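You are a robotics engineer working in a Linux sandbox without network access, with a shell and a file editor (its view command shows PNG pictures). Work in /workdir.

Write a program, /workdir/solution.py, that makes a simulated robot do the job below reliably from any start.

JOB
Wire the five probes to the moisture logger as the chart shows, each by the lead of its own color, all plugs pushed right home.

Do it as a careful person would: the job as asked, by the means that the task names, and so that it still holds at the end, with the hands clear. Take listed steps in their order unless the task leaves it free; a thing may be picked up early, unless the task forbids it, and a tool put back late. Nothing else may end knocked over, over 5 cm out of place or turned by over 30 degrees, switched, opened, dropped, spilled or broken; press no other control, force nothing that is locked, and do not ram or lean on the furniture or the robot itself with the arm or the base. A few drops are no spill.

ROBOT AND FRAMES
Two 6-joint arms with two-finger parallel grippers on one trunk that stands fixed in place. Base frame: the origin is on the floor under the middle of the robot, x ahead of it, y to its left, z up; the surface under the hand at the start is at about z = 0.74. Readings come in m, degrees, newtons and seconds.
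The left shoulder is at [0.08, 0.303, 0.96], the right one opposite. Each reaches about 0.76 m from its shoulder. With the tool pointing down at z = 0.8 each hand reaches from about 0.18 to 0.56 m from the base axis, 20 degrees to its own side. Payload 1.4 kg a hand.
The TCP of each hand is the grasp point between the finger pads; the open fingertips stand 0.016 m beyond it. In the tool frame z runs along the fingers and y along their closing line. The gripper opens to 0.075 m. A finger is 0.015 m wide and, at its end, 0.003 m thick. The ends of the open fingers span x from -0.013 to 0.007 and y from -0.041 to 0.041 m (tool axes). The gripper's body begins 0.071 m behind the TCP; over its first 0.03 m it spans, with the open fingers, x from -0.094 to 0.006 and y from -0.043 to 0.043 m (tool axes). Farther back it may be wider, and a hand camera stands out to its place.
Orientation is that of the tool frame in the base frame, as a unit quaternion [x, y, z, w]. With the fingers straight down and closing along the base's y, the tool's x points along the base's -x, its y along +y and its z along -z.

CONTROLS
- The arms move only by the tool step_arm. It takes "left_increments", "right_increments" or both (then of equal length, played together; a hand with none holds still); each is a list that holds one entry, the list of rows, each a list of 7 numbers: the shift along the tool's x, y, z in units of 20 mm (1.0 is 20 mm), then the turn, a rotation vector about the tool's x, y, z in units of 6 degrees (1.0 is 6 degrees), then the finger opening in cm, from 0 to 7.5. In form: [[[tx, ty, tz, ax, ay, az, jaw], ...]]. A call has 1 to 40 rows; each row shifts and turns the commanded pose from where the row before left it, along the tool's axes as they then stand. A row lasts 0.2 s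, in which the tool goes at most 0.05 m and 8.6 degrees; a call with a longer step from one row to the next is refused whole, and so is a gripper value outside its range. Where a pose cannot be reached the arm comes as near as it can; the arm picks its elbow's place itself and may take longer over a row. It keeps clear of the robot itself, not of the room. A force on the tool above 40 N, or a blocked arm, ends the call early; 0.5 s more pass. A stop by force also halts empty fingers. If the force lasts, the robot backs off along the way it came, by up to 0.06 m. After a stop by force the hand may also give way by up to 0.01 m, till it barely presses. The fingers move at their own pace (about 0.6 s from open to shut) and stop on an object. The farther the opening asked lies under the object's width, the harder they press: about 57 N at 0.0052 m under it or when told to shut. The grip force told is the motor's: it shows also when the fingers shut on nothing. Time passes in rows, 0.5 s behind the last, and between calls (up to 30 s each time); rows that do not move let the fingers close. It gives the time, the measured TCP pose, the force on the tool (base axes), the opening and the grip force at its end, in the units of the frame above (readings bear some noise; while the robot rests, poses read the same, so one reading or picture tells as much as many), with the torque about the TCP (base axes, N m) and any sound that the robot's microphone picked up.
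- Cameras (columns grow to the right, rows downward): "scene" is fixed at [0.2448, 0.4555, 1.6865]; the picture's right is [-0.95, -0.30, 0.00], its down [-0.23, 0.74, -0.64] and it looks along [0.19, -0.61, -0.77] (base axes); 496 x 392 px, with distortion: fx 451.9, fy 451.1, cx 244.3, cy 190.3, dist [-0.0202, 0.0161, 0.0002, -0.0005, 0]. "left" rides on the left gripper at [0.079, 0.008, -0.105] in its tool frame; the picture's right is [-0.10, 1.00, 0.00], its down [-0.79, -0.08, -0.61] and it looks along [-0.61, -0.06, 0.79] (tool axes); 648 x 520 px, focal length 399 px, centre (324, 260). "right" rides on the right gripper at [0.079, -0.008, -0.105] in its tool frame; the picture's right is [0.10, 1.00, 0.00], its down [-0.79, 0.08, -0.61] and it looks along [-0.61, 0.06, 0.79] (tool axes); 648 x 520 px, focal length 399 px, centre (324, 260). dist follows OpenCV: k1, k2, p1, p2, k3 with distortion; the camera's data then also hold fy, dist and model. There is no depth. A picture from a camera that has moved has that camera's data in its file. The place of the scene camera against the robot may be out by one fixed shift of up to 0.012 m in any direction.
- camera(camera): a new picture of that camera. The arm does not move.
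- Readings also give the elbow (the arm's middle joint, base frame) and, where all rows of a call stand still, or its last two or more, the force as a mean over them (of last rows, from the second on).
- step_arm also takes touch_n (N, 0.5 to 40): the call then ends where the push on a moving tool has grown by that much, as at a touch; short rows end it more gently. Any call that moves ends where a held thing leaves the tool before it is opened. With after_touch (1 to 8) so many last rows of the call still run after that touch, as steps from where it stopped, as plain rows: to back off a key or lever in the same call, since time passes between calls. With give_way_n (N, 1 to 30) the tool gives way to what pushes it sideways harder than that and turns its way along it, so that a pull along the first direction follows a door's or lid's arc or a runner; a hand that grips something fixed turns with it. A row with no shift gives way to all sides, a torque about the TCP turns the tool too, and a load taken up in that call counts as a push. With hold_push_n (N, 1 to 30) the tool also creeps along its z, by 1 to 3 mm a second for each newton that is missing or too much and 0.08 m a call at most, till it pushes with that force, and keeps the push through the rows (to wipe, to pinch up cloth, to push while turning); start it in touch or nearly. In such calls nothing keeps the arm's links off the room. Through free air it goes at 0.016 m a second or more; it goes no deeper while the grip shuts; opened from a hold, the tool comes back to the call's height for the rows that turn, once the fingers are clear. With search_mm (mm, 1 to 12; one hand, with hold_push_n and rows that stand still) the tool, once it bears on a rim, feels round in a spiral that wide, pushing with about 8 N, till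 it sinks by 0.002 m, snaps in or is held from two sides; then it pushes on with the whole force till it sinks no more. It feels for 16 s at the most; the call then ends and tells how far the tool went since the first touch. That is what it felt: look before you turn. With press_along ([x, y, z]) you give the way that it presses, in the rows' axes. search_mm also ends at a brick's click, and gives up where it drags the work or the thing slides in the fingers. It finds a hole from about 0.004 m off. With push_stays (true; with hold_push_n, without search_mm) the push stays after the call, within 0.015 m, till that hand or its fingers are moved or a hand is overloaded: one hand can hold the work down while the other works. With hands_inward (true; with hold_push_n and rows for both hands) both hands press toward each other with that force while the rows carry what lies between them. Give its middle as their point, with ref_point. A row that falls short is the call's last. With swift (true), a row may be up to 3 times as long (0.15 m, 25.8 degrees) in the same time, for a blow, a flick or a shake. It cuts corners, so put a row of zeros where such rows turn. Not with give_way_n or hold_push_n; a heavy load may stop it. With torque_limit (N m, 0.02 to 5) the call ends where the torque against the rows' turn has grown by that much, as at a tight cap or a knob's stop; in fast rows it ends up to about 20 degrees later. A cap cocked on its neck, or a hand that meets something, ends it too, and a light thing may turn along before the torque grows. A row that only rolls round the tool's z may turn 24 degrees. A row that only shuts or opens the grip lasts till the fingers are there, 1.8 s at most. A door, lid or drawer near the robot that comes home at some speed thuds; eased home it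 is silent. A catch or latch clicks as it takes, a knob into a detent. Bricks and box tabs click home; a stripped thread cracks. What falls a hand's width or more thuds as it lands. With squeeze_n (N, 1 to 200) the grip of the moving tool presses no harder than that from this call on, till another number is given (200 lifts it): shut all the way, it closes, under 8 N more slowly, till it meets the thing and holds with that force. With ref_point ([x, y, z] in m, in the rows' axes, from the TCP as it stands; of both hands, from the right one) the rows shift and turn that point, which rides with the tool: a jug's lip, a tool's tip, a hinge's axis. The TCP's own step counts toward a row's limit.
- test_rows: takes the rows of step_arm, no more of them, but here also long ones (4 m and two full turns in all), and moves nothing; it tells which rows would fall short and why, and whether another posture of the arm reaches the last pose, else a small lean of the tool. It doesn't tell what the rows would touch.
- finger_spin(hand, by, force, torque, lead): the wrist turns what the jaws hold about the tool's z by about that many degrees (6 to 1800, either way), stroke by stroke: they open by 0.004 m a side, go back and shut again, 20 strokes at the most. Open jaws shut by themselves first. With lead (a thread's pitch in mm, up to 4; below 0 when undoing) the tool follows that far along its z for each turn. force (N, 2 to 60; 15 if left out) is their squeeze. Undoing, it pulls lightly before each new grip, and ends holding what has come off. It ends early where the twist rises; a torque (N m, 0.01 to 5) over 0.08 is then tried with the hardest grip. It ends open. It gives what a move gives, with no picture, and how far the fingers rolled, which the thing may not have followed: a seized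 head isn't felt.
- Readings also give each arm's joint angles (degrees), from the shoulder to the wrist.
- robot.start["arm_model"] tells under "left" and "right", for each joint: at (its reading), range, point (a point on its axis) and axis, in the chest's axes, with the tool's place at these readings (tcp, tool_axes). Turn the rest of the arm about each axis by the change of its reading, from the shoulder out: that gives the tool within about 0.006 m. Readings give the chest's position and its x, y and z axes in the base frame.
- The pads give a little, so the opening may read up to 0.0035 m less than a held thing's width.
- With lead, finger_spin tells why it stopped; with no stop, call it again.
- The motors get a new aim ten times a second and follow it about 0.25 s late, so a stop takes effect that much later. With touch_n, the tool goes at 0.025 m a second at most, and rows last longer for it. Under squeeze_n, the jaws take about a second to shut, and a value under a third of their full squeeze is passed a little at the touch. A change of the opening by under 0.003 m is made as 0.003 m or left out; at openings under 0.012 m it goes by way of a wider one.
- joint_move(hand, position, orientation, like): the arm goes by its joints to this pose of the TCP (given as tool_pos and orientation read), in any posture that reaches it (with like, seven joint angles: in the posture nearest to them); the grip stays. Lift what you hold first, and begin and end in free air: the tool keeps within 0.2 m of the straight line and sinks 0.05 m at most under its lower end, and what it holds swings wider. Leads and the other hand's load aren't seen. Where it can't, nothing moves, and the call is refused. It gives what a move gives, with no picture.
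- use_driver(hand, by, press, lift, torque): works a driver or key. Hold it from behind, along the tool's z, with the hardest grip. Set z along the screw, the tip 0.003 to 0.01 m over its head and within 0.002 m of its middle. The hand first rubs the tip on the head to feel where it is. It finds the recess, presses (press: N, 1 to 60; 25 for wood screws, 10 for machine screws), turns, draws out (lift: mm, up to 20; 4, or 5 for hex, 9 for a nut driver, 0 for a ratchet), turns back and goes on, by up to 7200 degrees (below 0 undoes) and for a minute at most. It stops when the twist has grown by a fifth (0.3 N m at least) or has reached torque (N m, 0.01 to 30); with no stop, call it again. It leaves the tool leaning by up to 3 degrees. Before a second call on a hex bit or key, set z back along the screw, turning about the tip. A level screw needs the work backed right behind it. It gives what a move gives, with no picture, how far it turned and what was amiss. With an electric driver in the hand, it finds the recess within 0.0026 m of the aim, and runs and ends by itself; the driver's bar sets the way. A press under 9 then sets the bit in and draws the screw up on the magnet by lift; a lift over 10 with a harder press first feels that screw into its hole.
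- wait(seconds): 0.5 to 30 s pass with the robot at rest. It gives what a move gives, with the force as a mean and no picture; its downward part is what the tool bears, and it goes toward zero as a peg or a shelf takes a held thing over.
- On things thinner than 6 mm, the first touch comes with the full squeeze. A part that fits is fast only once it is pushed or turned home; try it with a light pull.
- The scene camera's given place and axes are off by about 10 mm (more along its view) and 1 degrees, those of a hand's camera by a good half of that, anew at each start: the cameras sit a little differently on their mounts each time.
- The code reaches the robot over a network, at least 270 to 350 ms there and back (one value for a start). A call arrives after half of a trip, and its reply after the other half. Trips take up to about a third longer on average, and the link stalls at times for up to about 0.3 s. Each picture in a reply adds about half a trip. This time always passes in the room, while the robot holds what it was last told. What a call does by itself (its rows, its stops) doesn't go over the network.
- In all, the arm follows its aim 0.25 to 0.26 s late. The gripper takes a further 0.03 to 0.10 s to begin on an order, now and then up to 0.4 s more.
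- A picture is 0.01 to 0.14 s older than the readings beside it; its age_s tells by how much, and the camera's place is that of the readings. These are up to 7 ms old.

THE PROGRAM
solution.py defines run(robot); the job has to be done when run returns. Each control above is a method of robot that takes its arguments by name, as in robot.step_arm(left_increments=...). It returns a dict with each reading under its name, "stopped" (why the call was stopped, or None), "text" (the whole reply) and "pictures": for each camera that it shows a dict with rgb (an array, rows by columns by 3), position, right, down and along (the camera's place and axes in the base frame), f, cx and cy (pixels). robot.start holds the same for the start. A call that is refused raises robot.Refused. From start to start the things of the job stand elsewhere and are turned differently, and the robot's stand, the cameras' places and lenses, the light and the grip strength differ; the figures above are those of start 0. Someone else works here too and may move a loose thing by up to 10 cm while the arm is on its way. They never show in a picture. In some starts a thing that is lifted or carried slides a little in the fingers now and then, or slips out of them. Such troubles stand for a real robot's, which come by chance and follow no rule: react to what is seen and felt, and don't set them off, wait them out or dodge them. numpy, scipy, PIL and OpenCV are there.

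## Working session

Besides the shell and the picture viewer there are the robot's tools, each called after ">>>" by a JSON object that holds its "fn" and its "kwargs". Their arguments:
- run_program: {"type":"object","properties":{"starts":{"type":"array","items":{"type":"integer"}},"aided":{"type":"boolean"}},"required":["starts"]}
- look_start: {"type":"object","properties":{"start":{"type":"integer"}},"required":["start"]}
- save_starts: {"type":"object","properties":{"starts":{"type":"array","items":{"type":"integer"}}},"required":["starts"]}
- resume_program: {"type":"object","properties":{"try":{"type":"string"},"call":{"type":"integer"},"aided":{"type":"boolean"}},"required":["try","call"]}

Start 0 reads:
t: 0.0
left_tool_pos: [0.3149, 0.3458, 0.9716]
left_orientation: [-0.004, 1.0, 0.001, -0.01]
left_ft_force: [0.3, -1.2, 0.6]
left_ft_torque: [0.02, -0.02, 0.03]
left_opening: 0.0751
left_finger_force: 0.0
left_joint angles: [-8.6, 7.6, 0.0, 98.6, 74.9, 90.3, -8.1]
left_elbow: [0.114, 0.308, 1.222]
right_tool_pos: [0.3216, -0.4275, 0.9716]
right_orientation: [0.004, 1.0, -0.006, -0.001]
right_ft_force: [-0.7, 0.3, -0.4]
right_ft_torque: [0.03, 0.0, 0.0]
right_opening: 0.0751
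right_finger_force: 0.0
right_joint angles: [-22.4, 12.8, 0.0, 92.3, 74.8, 90.6, -22.0]
right_elbow: [0.1319, -0.3299, 1.2169]
chest position: [0.0001, -0.0, 0.9601]
chest axes: [[1.0, 0.0, 0.0], [0.0, 1.0, 0.0], [0.0, 0.0, 1.0]]
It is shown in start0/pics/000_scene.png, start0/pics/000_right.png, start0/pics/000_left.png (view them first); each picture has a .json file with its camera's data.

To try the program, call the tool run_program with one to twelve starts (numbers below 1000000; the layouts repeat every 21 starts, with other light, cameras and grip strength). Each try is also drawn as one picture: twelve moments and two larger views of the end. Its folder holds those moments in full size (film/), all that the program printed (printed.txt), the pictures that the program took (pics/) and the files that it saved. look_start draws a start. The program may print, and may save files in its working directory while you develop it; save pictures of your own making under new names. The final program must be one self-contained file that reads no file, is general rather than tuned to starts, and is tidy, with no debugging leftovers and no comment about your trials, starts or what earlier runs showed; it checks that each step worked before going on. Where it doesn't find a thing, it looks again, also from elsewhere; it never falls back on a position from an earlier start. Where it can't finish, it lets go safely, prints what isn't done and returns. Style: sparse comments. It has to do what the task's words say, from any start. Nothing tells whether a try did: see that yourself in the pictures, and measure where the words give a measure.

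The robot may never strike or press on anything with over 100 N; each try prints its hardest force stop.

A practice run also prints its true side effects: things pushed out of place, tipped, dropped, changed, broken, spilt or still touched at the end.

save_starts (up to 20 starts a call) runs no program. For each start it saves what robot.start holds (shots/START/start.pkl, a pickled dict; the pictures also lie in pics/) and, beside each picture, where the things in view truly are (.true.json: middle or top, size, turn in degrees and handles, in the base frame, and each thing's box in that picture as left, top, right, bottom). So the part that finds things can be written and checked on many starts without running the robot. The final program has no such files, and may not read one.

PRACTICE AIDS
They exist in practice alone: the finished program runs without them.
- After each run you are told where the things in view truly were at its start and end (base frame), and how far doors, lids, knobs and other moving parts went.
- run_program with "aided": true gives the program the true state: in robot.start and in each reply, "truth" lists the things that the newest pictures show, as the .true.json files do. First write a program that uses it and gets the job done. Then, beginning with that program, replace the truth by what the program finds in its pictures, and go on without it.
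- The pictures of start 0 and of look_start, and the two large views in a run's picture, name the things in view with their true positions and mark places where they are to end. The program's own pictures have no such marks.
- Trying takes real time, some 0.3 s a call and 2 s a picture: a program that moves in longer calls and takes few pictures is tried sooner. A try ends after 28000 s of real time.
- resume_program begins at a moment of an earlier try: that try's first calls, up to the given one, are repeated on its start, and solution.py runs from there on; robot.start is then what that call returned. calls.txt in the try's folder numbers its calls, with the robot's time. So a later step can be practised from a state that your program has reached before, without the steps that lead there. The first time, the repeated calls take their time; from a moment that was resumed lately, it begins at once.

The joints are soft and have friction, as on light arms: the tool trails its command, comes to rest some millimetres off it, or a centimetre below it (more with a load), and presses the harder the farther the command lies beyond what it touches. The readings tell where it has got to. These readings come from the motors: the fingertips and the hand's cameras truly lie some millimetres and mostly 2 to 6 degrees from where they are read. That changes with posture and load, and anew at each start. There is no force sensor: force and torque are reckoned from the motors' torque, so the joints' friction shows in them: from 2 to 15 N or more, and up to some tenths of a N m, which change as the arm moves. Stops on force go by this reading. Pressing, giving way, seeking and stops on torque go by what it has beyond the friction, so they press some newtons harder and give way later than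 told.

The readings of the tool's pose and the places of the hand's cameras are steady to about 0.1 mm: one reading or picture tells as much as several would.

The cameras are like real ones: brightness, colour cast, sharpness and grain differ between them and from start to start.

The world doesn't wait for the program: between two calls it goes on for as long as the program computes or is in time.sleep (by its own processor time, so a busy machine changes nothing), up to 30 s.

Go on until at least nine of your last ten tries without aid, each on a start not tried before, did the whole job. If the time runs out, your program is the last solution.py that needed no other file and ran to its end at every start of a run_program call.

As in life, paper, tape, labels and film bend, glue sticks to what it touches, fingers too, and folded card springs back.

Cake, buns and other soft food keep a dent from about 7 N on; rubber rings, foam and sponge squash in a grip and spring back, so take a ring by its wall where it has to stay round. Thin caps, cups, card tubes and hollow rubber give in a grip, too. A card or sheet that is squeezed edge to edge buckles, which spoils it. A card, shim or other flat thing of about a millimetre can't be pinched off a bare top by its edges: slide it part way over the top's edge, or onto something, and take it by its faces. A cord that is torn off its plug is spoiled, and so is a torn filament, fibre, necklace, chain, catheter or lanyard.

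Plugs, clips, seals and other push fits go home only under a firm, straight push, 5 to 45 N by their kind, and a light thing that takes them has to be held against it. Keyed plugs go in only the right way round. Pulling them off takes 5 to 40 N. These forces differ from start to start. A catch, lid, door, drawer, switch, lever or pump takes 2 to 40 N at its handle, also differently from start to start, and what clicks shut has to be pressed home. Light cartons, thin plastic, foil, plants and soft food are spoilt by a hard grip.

```bash
cd /workdir; ls -laR . | head -50; cat start0/pics/*.json; nproc; free -g; python3 -V; pip list 2>/dev/null | head -50
```

```text
.:
total 16
drwxr-xr-x  4 agent agent 4096 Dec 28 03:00 .
drwxr-xr-x 22 root  root  4096 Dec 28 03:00 ..
drwxr-xr-x  2 agent agent 4096 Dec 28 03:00 pics
drwxr-xr-x  3 agent agent 4096 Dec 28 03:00 start0

./pics:
total 8
drwxr-xr-x 2 agent agent 4096 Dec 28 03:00 .
drwxr-xr-x 4 agent agent 4096 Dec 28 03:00 ..

./start0:
total 12
drwxr-xr-x 3 agent agent 4096 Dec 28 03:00 .
drwxr-xr-x 4 agent agent 4096 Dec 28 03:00 ..
drwxr-xr-x 2 agent agent 4096 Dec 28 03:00 pics

./start0/pics:
total 1172
drwxr-xr-x 2 agent agent   4096 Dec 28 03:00 .
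drwxr-xr-x 3 agent agent   4096 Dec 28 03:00 ..
-rw-r--r-- 1 agent agent    197 Jan  1  1970 000_left.json
-rw-r--r-- 1 agent agent 408951 Jan  1  1970 000_left.png
-rw-r--r-- 1 agent agent    198 Jan  1  1970 000_right.json
-rw-r--r-- 1 agent agent 440472 Jan  1  1970 000_right.png
-rw-r--r-- 1 agent agent    276 Jan  1  1970 000_scene.json
-rw-r--r-- 1 agent agent 324128 Jan  1  1970 000_scene.png
{"position": [0.2377, 0.3536, 1.0772], "right": [0.0894, 0.996, 0.0008], "down": [0.7979, -0.072, 0.5986], "along": [0.5962, -0.0528, -0.8011], "f": 398.7, "cx": 324.0, "cy": 260.0, "age_s": 0.105}{"position": [0.2429, -0.4324, 1.0759], "right": [-0.0903, 0.9958, -0.011], "down": [0.7867, 0.078, 0.6124], "along": [0.6106, 0.0468, -0.7905], "f": 398.7, "cx": 324.0, "cy": 260.0, "age_s": 0.079}{"position": [0.2448, 0.4555, 1.6865], "right": [-0.9527, -0.3039, 0.0], "down": [-0.2346, 0.7355, -0.6356], "along": [0.1931, -0.6055, -0.772], "f": 451.9, "cx": 244.3, "cy": 190.3, "fy": 451.1, "dist": [-0.0202, 0.0161, 0.0002, -0.0005, 0], "model": "radial", "age_s": 0.08}2
               total        used        free      shared  buff/cache   available
Mem:               3           0           3           0           0           3
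Swap:              0           0           0
Python 3.13.15
```

View /workdir/start0/pics/000_scene.png

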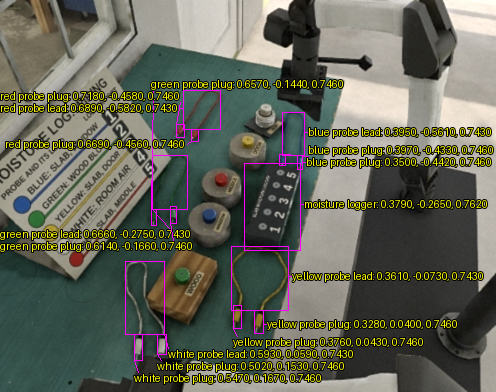

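View /workdir/start0/pics/000_right.png

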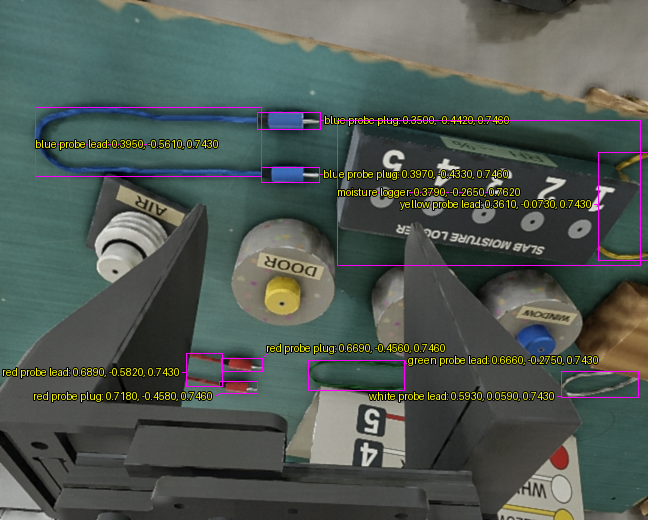

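View /workdir/start0/pics/000_left.png

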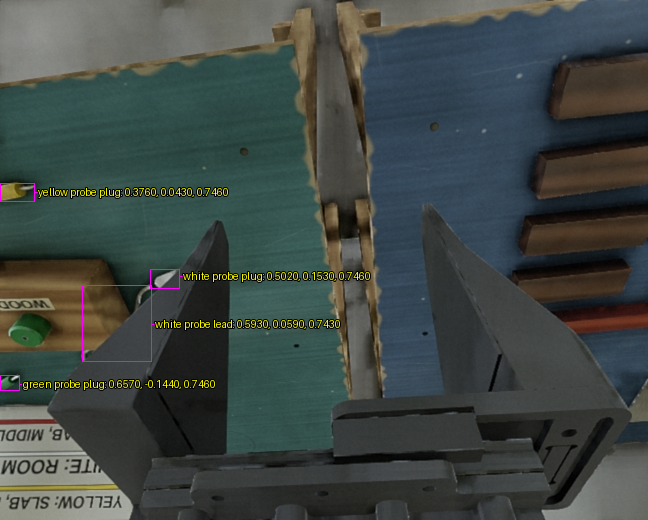

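>>> {"fn": "save_starts", "kwargs": {"starts": [0,1,2,3,4,5,6,7,8,9,10,11,12,13,14,15,16,17,18,19]}}

```text
shots/0: start.pkl, pics/000_scene.true.json, pics/000_right.true.json, pics/000_left.true.json
shots/1: start.pkl, pics/000_scene.true.json, pics/000_right.true.json, pics/000_left.true.json
shots/2: start.pkl, pics/000_scene.true.json, pics/000_right.true.json, pics/000_left.true.json
shots/3: start.pkl, pics/000_scene.true.json, pics/000_right.true.json, pics/000_left.true.json
shots/4: start.pkl, pics/000_scene.true.json, pics/000_right.true.json, pics/000_left.true.json
shots/5: start.pkl, pics/000_scene.true.json, pics/000_right.true.json, pics/000_left.true.json
shots/6: start.pkl, pics/000_scene.true.json, pics/000_right.true.json, pics/000_left.true.json
shots/7: start.pkl, pics/000_scene.true.json, pics/000_right.true.json, pics/000_left.true.json
shots/8: start.pkl, pics/000_scene.true.json, pics/000_right.true.json, pics/000_left.true.json
shots/9: start.pkl, pics/000_scene.true.json, pics/000_right.true.json, pics/000_left.true.json
shots/10: start.pkl, pics/000_scene.true.json, pics/000_right.true.json, pics/000_left.true.json
shots/11: start.pkl, pics/000_scene.true.json, pics/000_right.true.json, pics/000_left.true.json
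shots/12: start.pkl, pics/000_scene.true.json, pics/000_right.true.json, pics/000_left.true.json
shots/13: start.pkl, pics/000_scene.true.json, pics/000_right.true.json, pics/000_left.true.json
shots/14: start.pkl, pics/000_scene.true.json, pics/000_right.true.json, pics/000_left.true.json
shots/15: start.pkl, pics/000_scene.true.json, pics/000_right.true.json, pics/000_left.true.json
shots/16: start.pkl, pics/000_scene.true.json, pics/000_right.true.json, pics/000_left.true.json
shots/17: start.pkl, pics/000_scene.true.json, pics/000_right.true.json, pics/000_left.true.json
shots/18: start.pkl, pics/000_scene.true.json, pics/000_right.true.json, pics/000_left.true.json
shots/19: start.pkl, pics/000_scene.true.json, pics/000_right.true.json, pics/000_left.true.json
```

```bash
cd /workdir; python3 -c "
import numpy, scipy, cv2, PIL
print(numpy.__version__, scipy.__version__, cv2.__version__, PIL.__version__)
"; python3 -c "import matplotlib" ; python3 -c "import torch"; python3 -c "import sklearn"; which gcc g++ cc; fc-list | head; find / -name "*.ttf" 2>/dev/null | head
```

```text
2.3.5 1.16.1 4.12.0 12.3.0
  File "<string>", line 1, in <module>
    import matplotlib
ModuleNotFoundError: No module named 'matplotlib'
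Traceback (most recent call last):
  File "<string>", line 1, in <module>
    import torch
ModuleNotFoundError: No module named 'torch'
Traceback (most recent call last):
  File "<string>", line 1, in <module>
    import sklearn
ModuleNotFoundError: No module named 'sklearn'
which: no gcc in (/usr/local/sbin:/usr/local/bin:/usr/sbin:/usr/bin:/sbin:/bin)
which: no g++ in (/usr/local/sbin:/usr/local/bin:/usr/sbin:/usr/bin:/sbin:/bin)
which: no cc in (/usr/local/sbin:/usr/local/bin:/usr/sbin:/usr/bin:/sbin:/bin)
bash: fc-list: command not found
```

>>> {"fn": "save_starts", "kwargs": {"starts": [20,21,22,23,24,25,26,27,28,29,30,31,32,33,34,35,36,37,38,39]}}

```text
shots/20: start.pkl, pics/000_scene.true.json, pics/000_right.true.json, pics/000_left.true.json
shots/21: start.pkl, pics/000_scene.true.json, pics/000_right.true.json, pics/000_left.true.json
shots/22: start.pkl, pics/000_scene.true.json, pics/000_right.true.json, pics/000_left.true.json
shots/23: start.pkl, pics/000_scene.true.json, pics/000_right.true.json, pics/000_left.true.json
shots/24: start.pkl, pics/000_scene.true.json, pics/000_right.true.json, pics/000_left.true.json
shots/25: start.pkl, pics/000_scene.true.json, pics/000_right.true.json, pics/000_left.true.json
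shots/26: start.pkl, pics/000_scene.true.json, pics/000_right.true.json, pics/000_left.true.json
shots/27: start.pkl, pics/000_scene.true.json, pics/000_right.true.json, pics/000_left.true.json
shots/28: start.pkl, pics/000_scene.true.json, pics/000_right.true.json, pics/000_left.true.json
shots/29: start.pkl, pics/000_scene.true.json, pics/000_right.true.json, pics/000_left.true.json
shots/30: start.pkl, pics/000_scene.true.json, pics/000_right.true.json, pics/000_left.true.json
shots/31: start.pkl, pics/000_scene.true.json, pics/000_right.true.json, pics/000_left.true.json
shots/32: start.pkl, pics/000_scene.true.json, pics/000_right.true.json, pics/000_left.true.json
shots/33: start.pkl, pics/000_scene.true.json, pics/000_right.true.json, pics/000_left.true.json
shots/34: start.pkl, pics/000_scene.true.json, pics/000_right.true.json, pics/000_left.true.json
shots/35: start.pkl, pics/000_scene.true.json, pics/000_right.true.json, pics/000_left.true.json
shots/36: start.pkl, pics/000_scene.true.json, pics/000_right.true.json, pics/000_left.true.json
shots/37: start.pkl, pics/000_scene.true.json, pics/000_right.true.json, pics/000_left.true.json
shots/38: start.pkl, pics/000_scene.true.json, pics/000_right.true.json, pics/000_left.true.json
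shots/39: start.pkl, pics/000_scene.true.json, pics/000_right.true.json, pics/000_left.true.json
```

```bash
cd /workdir; ls -R shots/0; cat shots/0/pics/000_scene.true.json; echo; python3 -c "
import pickle
d=pickle.load(open('shots/0/start.pkl','rb'))
for k,v in d.items():
    if k=='pictures':
        for c,p in v.items(): print(c,{a:(b if a!='rgb' else b.shape) for a,b in p.items()})
    else: print(k,repr(v))
"
```

```text
shots/0:
pics
start.pkl

shots/0/pics:
000_left.json
000_left.png
000_left.true.json
000_right.json
000_right.png
000_right.true.json
000_scene.json
000_scene.png
000_scene.true.json
{"time_s": 0.0, "things": [{"name": "blue probe lead", "centre": [0.395, -0.561, 0.743], "corners": [[0.402, -0.457, 0.746], [0.354, -0.465, 0.746], [0.396, -0.648, 0.742], [0.428, -0.643, 0.742]], "top_z": 0.746, "box": [282, 112, 304, 155]}, {"name": "blue probe plug", "centre": [0.35, -0.442, 0.746], "size": [0.013, 0.013, 0.052], "yaw": 19.0, "tilt": 90, "foot_top_z": [0.74, 0.753], "box": [297, 155, 302, 169]}, {"name": "blue probe plug", "centre": [0.397, -0.433, 0.746], "size": [0.013, 0.013, 0.052], "yaw": 34.0, "tilt": 90, "foot_top_z": [0.74, 0.753], "box": [279, 154, 285, 165]}, {"name": "green probe lead", "centre": [0.666, -0.275, 0.743], "corners": [[0.668, -0.166, 0.746], [0.625, -0.187, 0.746], [0.66, -0.364, 0.742], [0.694, -0.353, 0.742]], "top_z": 0.746, "box": [152, 155, 187, 209]}, {"name": "green probe plug", "centre": [0.614, -0.166, 0.746], "size": [0.013, 0.013, 0.052], "yaw": -161.0, "tilt": 90, "foot_top_z": [0.74, 0.753], "box": [170, 206, 176, 223]}, {"name": "green probe plug", "centre": [0.657, -0.144, 0.746], "size": [0.013, 0.013, 0.052], "yaw": -159.0, "tilt": 90, "foot_top_z": [0.74, 0.753], "box": [151, 209, 156, 225]}, {"name": "yellow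 probe lead", "centre": [0.361, -0.073, 0.743], "corners": [[0.378, 0.019, 0.746], [0.33, 0.016, 0.746], [0.33, -0.136, 0.742], [0.402, -0.134, 0.742]], "top_z": 0.746, "box": [231, 246, 288, 310]}, {"name": "yellow probe plug", "centre": [0.328, 0.04, 0.746], "size": [0.013, 0.013, 0.052], "yaw": 141.0, "tilt": 90, "foot_top_z": [0.74, 0.753], "box": [254, 310, 263, 333]}, {"name": "yellow probe plug", "centre": [0.376, 0.043, 0.746], "size": [0.013, 0.013, 0.052], "yaw": 10.0, "tilt": 90, "foot_top_z": [0.74, 0.753], "box": [233, 305, 241, 328]}, {"name": "white probe lead", "centre": [0.593, 0.059, 0.743], "corners": [[0.555, 0.145, 0.746], [0.509, 0.13, 0.746], [0.629, -0.018, 0.742], [0.655, -0.002, 0.742]], "top_z": 0.746, "box": [125, 261, 164, 334]}, {"name": "white probe plug", "centre": [0.502, 0.153, 0.746], "size": [0.013, 0.013, 0.052], "yaw": -171.0, "tilt": 90, "foot_top_z": [0.74, 0.753], "box": [157, 334, 166, 354]}, {"name": "white probe plug", "centre": [0.547, 0.167, 0.746], "size": [0.013, 0.013, 0.052], "yaw": -171.0, "tilt": 90, "foot_top_z": [0.74, 0.753], "box": [134, 334, 142, 360]}, {"name": "red probe lead", "centre": [0.689, -0.582, 0.743], "corners": [[0.669, -0.48, 0.746], [0.666, -0.662, 0.742], [0.707, -0.663, 0.742], [0.717, -0.482, 0.746]], "top_z": 0.746, "box": [183, 90, 220, 129]}, {"name": "red probe plug", "centre": [0.669, -0.456, 0.746], "size": [0.013, 0.013, 0.052], "yaw": 37.0, "tilt": 90, "foot_top_z": [0.74, 0.753], "box": [191, 129, 198, 141]}, {"name": "red probe plug", "centre": [0.718, -0.458, 0.746], "size": [0.013, 0.013, 0.052], "yaw": 168.0, "tilt": 90, "foot_top_z": [0.74, 0.753], "box": [176, 124, 184, 137]}, {"name": "moisture logger", "centre": [0.379, -0.265, 0.762], "size": [0.24, 0.085, 0.045], "yaw": -89.0, "tilt":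 0, "foot_top_z": [0.74, 0.785], "box": [244, 163, 300, 250]}]}
stopped None
text 't: 0.0\nleft_tool_pos: [0.3149, 0.3458, 0.9716]\nleft_orientation: [-0.004, 1.0, 0.001, -0.01]\nleft_ft_force: [0.3, -1.2, 0.6]\nleft_ft_torque: [0.02, -0.02, 0.03]\nleft_opening: 0.0751\nleft_finger_force: 0.0\nleft_joint angles: [-8.6, 7.6, 0.0, 98.6, 74.9, 90.3, -8.1]\nleft_elbow: [0.114, 0.308, 1.222]\nright_tool_pos: [0.3216, -0.4275, 0.9716]\nright_orientation: [0.004, 1.0, -0.006, -0.001]\nright_ft_force: [-0.7, 0.3, -0.4]\nright_ft_torque: [0.03, 0.0, 0.0]\nright_opening: 0.0751\nright_finger_force: 0.0\nright_joint angles: [-22.4, 12.8, 0.0, 92.3, 74.8, 90.6, -22.0]\nright_elbow: [0.1319, -0.3299, 1.2169]\nchest position: [0.0001, -0.0, 0.9601]\nchest axes: [[1.0, 0.0, 0.0], [0.0, 1.0, 0.0], [0.0, 0.0, 1.0]]'
t 0.0
left_tool_pos [0.3149, 0.3458, 0.9716]
left_orientation [-0.004, 1.0, 0.001, -0.01]
left_ft_force [0.3, -1.2, 0.6]
left_ft_torque [0.02, -0.02, 0.03]
left_opening 0.0751
left_finger_force 0.0
left_joint angles [-8.6, 7.6, 0.0, 98.6, 74.9, 90.3, -8.1]
left_elbow [0.114, 0.308, 1.222]
right_tool_pos [0.3216, -0.4275, 0.9716]
right_orientation [0.004, 1.0, -0.006, -0.001]
right_ft_force [-0.7, 0.3, -0.4]
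right_ft_torque [0.03, 0.0, 0.0]
right_opening 0.0751
right_finger_force 0.0
right_joint angles [-22.4, 12.8, 0.0, 92.3, 74.8, 90.6, -22.0]
right_elbow [0.1319, -0.3299, 1.2169]
chest position [0.0001, -0.0, 0.9601]
chest axes [[1.0, 0.0, 0.0], [0.0, 1.0, 0.0], [0.0, 0.0, 1.0]]
scene {'position': array([0.2448, 0.4555, 1.6865]), 'right': array([-0.9527, -0.3039,  0.    ]), 'down': array([-0.2346,  0.7355, -0.6356]), 'along': array([ 0.1931, -0.6055, -0.772 ]), 'f': 451.9, 'cx': 244.3, 'cy': 190.3, 'fy': 451.1, 'dist': array([-0.0202,  0.0161,  0.0002, -0.0005,  0.    ]), 'model': 'radial', 'age_s': 0.08, 'rgb': (392, 496, 3)}
right {'position': array([ 0.2429, -0.4324,  1.0759]), 'right': array([-0.0903,  0.9958, -0.011 ]), 'down': array([0.7867, 0.078 , 0.6124]), 'along': array([ 0.6106,  0.0468, -0.7905]), 'f': 398.7, 'cx': 324.0, 'cy': 260.0, 'age_s': 0.079, 'rgb': (520, 648, 3)}
left {'position': array([0.2377, 0.3536, 1.0772]), 'right': array([8.94e-02, 9.96e-01, 8.00e-04]), 'down': array([ 0.7979, -0.072 ,  0.5986]), 'along': array([ 0.5962, -0.0528, -0.8011]), 'f': 398.7, 'cx': 324.0, 'cy': 260.0, 'age_s': 0.105, 'rgb': (520, 648, 3)}
arm_model {'left': {'at': [-8.64, 7.6, 0.0, 98.59, 74.87, 90.26, -8.12], 'range': [[-148.0, 173.0], [-88.0, 118.0], [0.0, 0.0], [2.0, 175.0], [-88.0, 88.0], [2.0, 178.0], [-118.0, 118.0]], 'point': [[0.06, 0.3, -0.0409], [0.0798, 0.303, 0.0], [0.0798, 0.303, 0.0], [0.1143, 0.3082, 0.2617], [0.3635, 0.3461, 0.251], [0.4011, 0.3518, 0.1762], [0.3614, 0.3459, 0.1417]], 'axis': [[0.0, 0.0, -1.0], [-0.1502, 0.9887, 0.0], [0.0, 0.0, 0.0], [-0.1502, 0.9887, 0.0], [-0.1502, 0.9887, 0.0], [0.9885, 0.1502, -0.0187], [0.0192, -0.0016, 0.9998]], 'slides': [False, False, False, False, False, False, False], 'tcp': [0.3149, 0.3458, 0.0115], 'tool_axes':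 [[-0.9998, -0.009, 0.0191], [-0.0089, 1.0, 0.0018], [-0.0192, 0.0016, -0.9998]]}, 'right': {'at': [-22.38, 12.75, 0.0, 92.3, 74.75, 90.65, -22.03], 'range': [[-148.0, 173.0], [-88.0, 118.0], [0.0, 0.0], [2.0, 175.0], [-88.0, 88.0], [2.0, 178.0], [-118.0, 118.0]], 'point': [[0.06, -0.3, -0.0409], [0.0785, -0.3076, 0.0], [0.0785, -0.3076, 0.0], [0.1324, -0.3298, 0.2575], [0.3656, -0.4258, 0.2518], [0.4023, -0.441, 0.1779], [0.3657, -0.4263, 0.1425]], 'axis': [[0.0, 0.0, 1.0], [0.3808, 0.9247, 0.0], [0.0, 0.0, 0.0], [0.3808, 0.9247, 0.0], [0.3808, 0.9247, 0.0], [-0.9247, 0.3808, -0.0034], [-0.0012, -0.0117, -0.9999]], 'slides': [False, False, False, False, False, False, False], 'tcp': [0.3216, -0.4276, 0.0116], 'tool_axes': [[-1.0, 0.0061, 0.0011], [0.0061, 0.9999, -0.0117], [-0.0012, -0.0117, -0.9999]]}}
```

```bash
cd /workdir; mkdir -p v; cat > mont.py <<'E'
import sys,cv2,numpy as np
def mont(files,out,cols,scale=1.0,labels=None):
    ims=[cv2.imread(f) if isinstance(f,str) else f for f in files]
    ims=[cv2.resize(i,None,fx=scale,fy=scale,interpolation=cv2.INTER_CUBIC if scale>1 else cv2.INTER_AREA) for i in ims]
    h=max(i.shape[0] for i in ims);w=max(i.shape[1] for i in ims)
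    rows=(len(ims)+cols-1)//cols
    M=np.zeros((rows*h,cols*w,3),np.uint8)
    for k,i in enumerate(ims):
        M[k//cols*h:k//cols*h+i.shape[0],k%cols*w:k%cols*w+i.shape[1]]=i
        if labels is not None: cv2.putText(M,str(labels[k]),(k%cols*w+3,k//cols*h+16),0,0.55,(255,0,255),2)
    cv2.imwrite(out,M)
E
python3 -c "
from mont import *
for j in range(3):
    r=range(j*9,min(21,j*9+9))
    mont([f'shots/{i}/pics/000_scene.png' for i in r],f'v/sc{j}.png',3,1.0,list(r))
mont(['shots/0/pics/000_scene.png'],'v/a.png',1,3)
"
```

```text
(no output)
```

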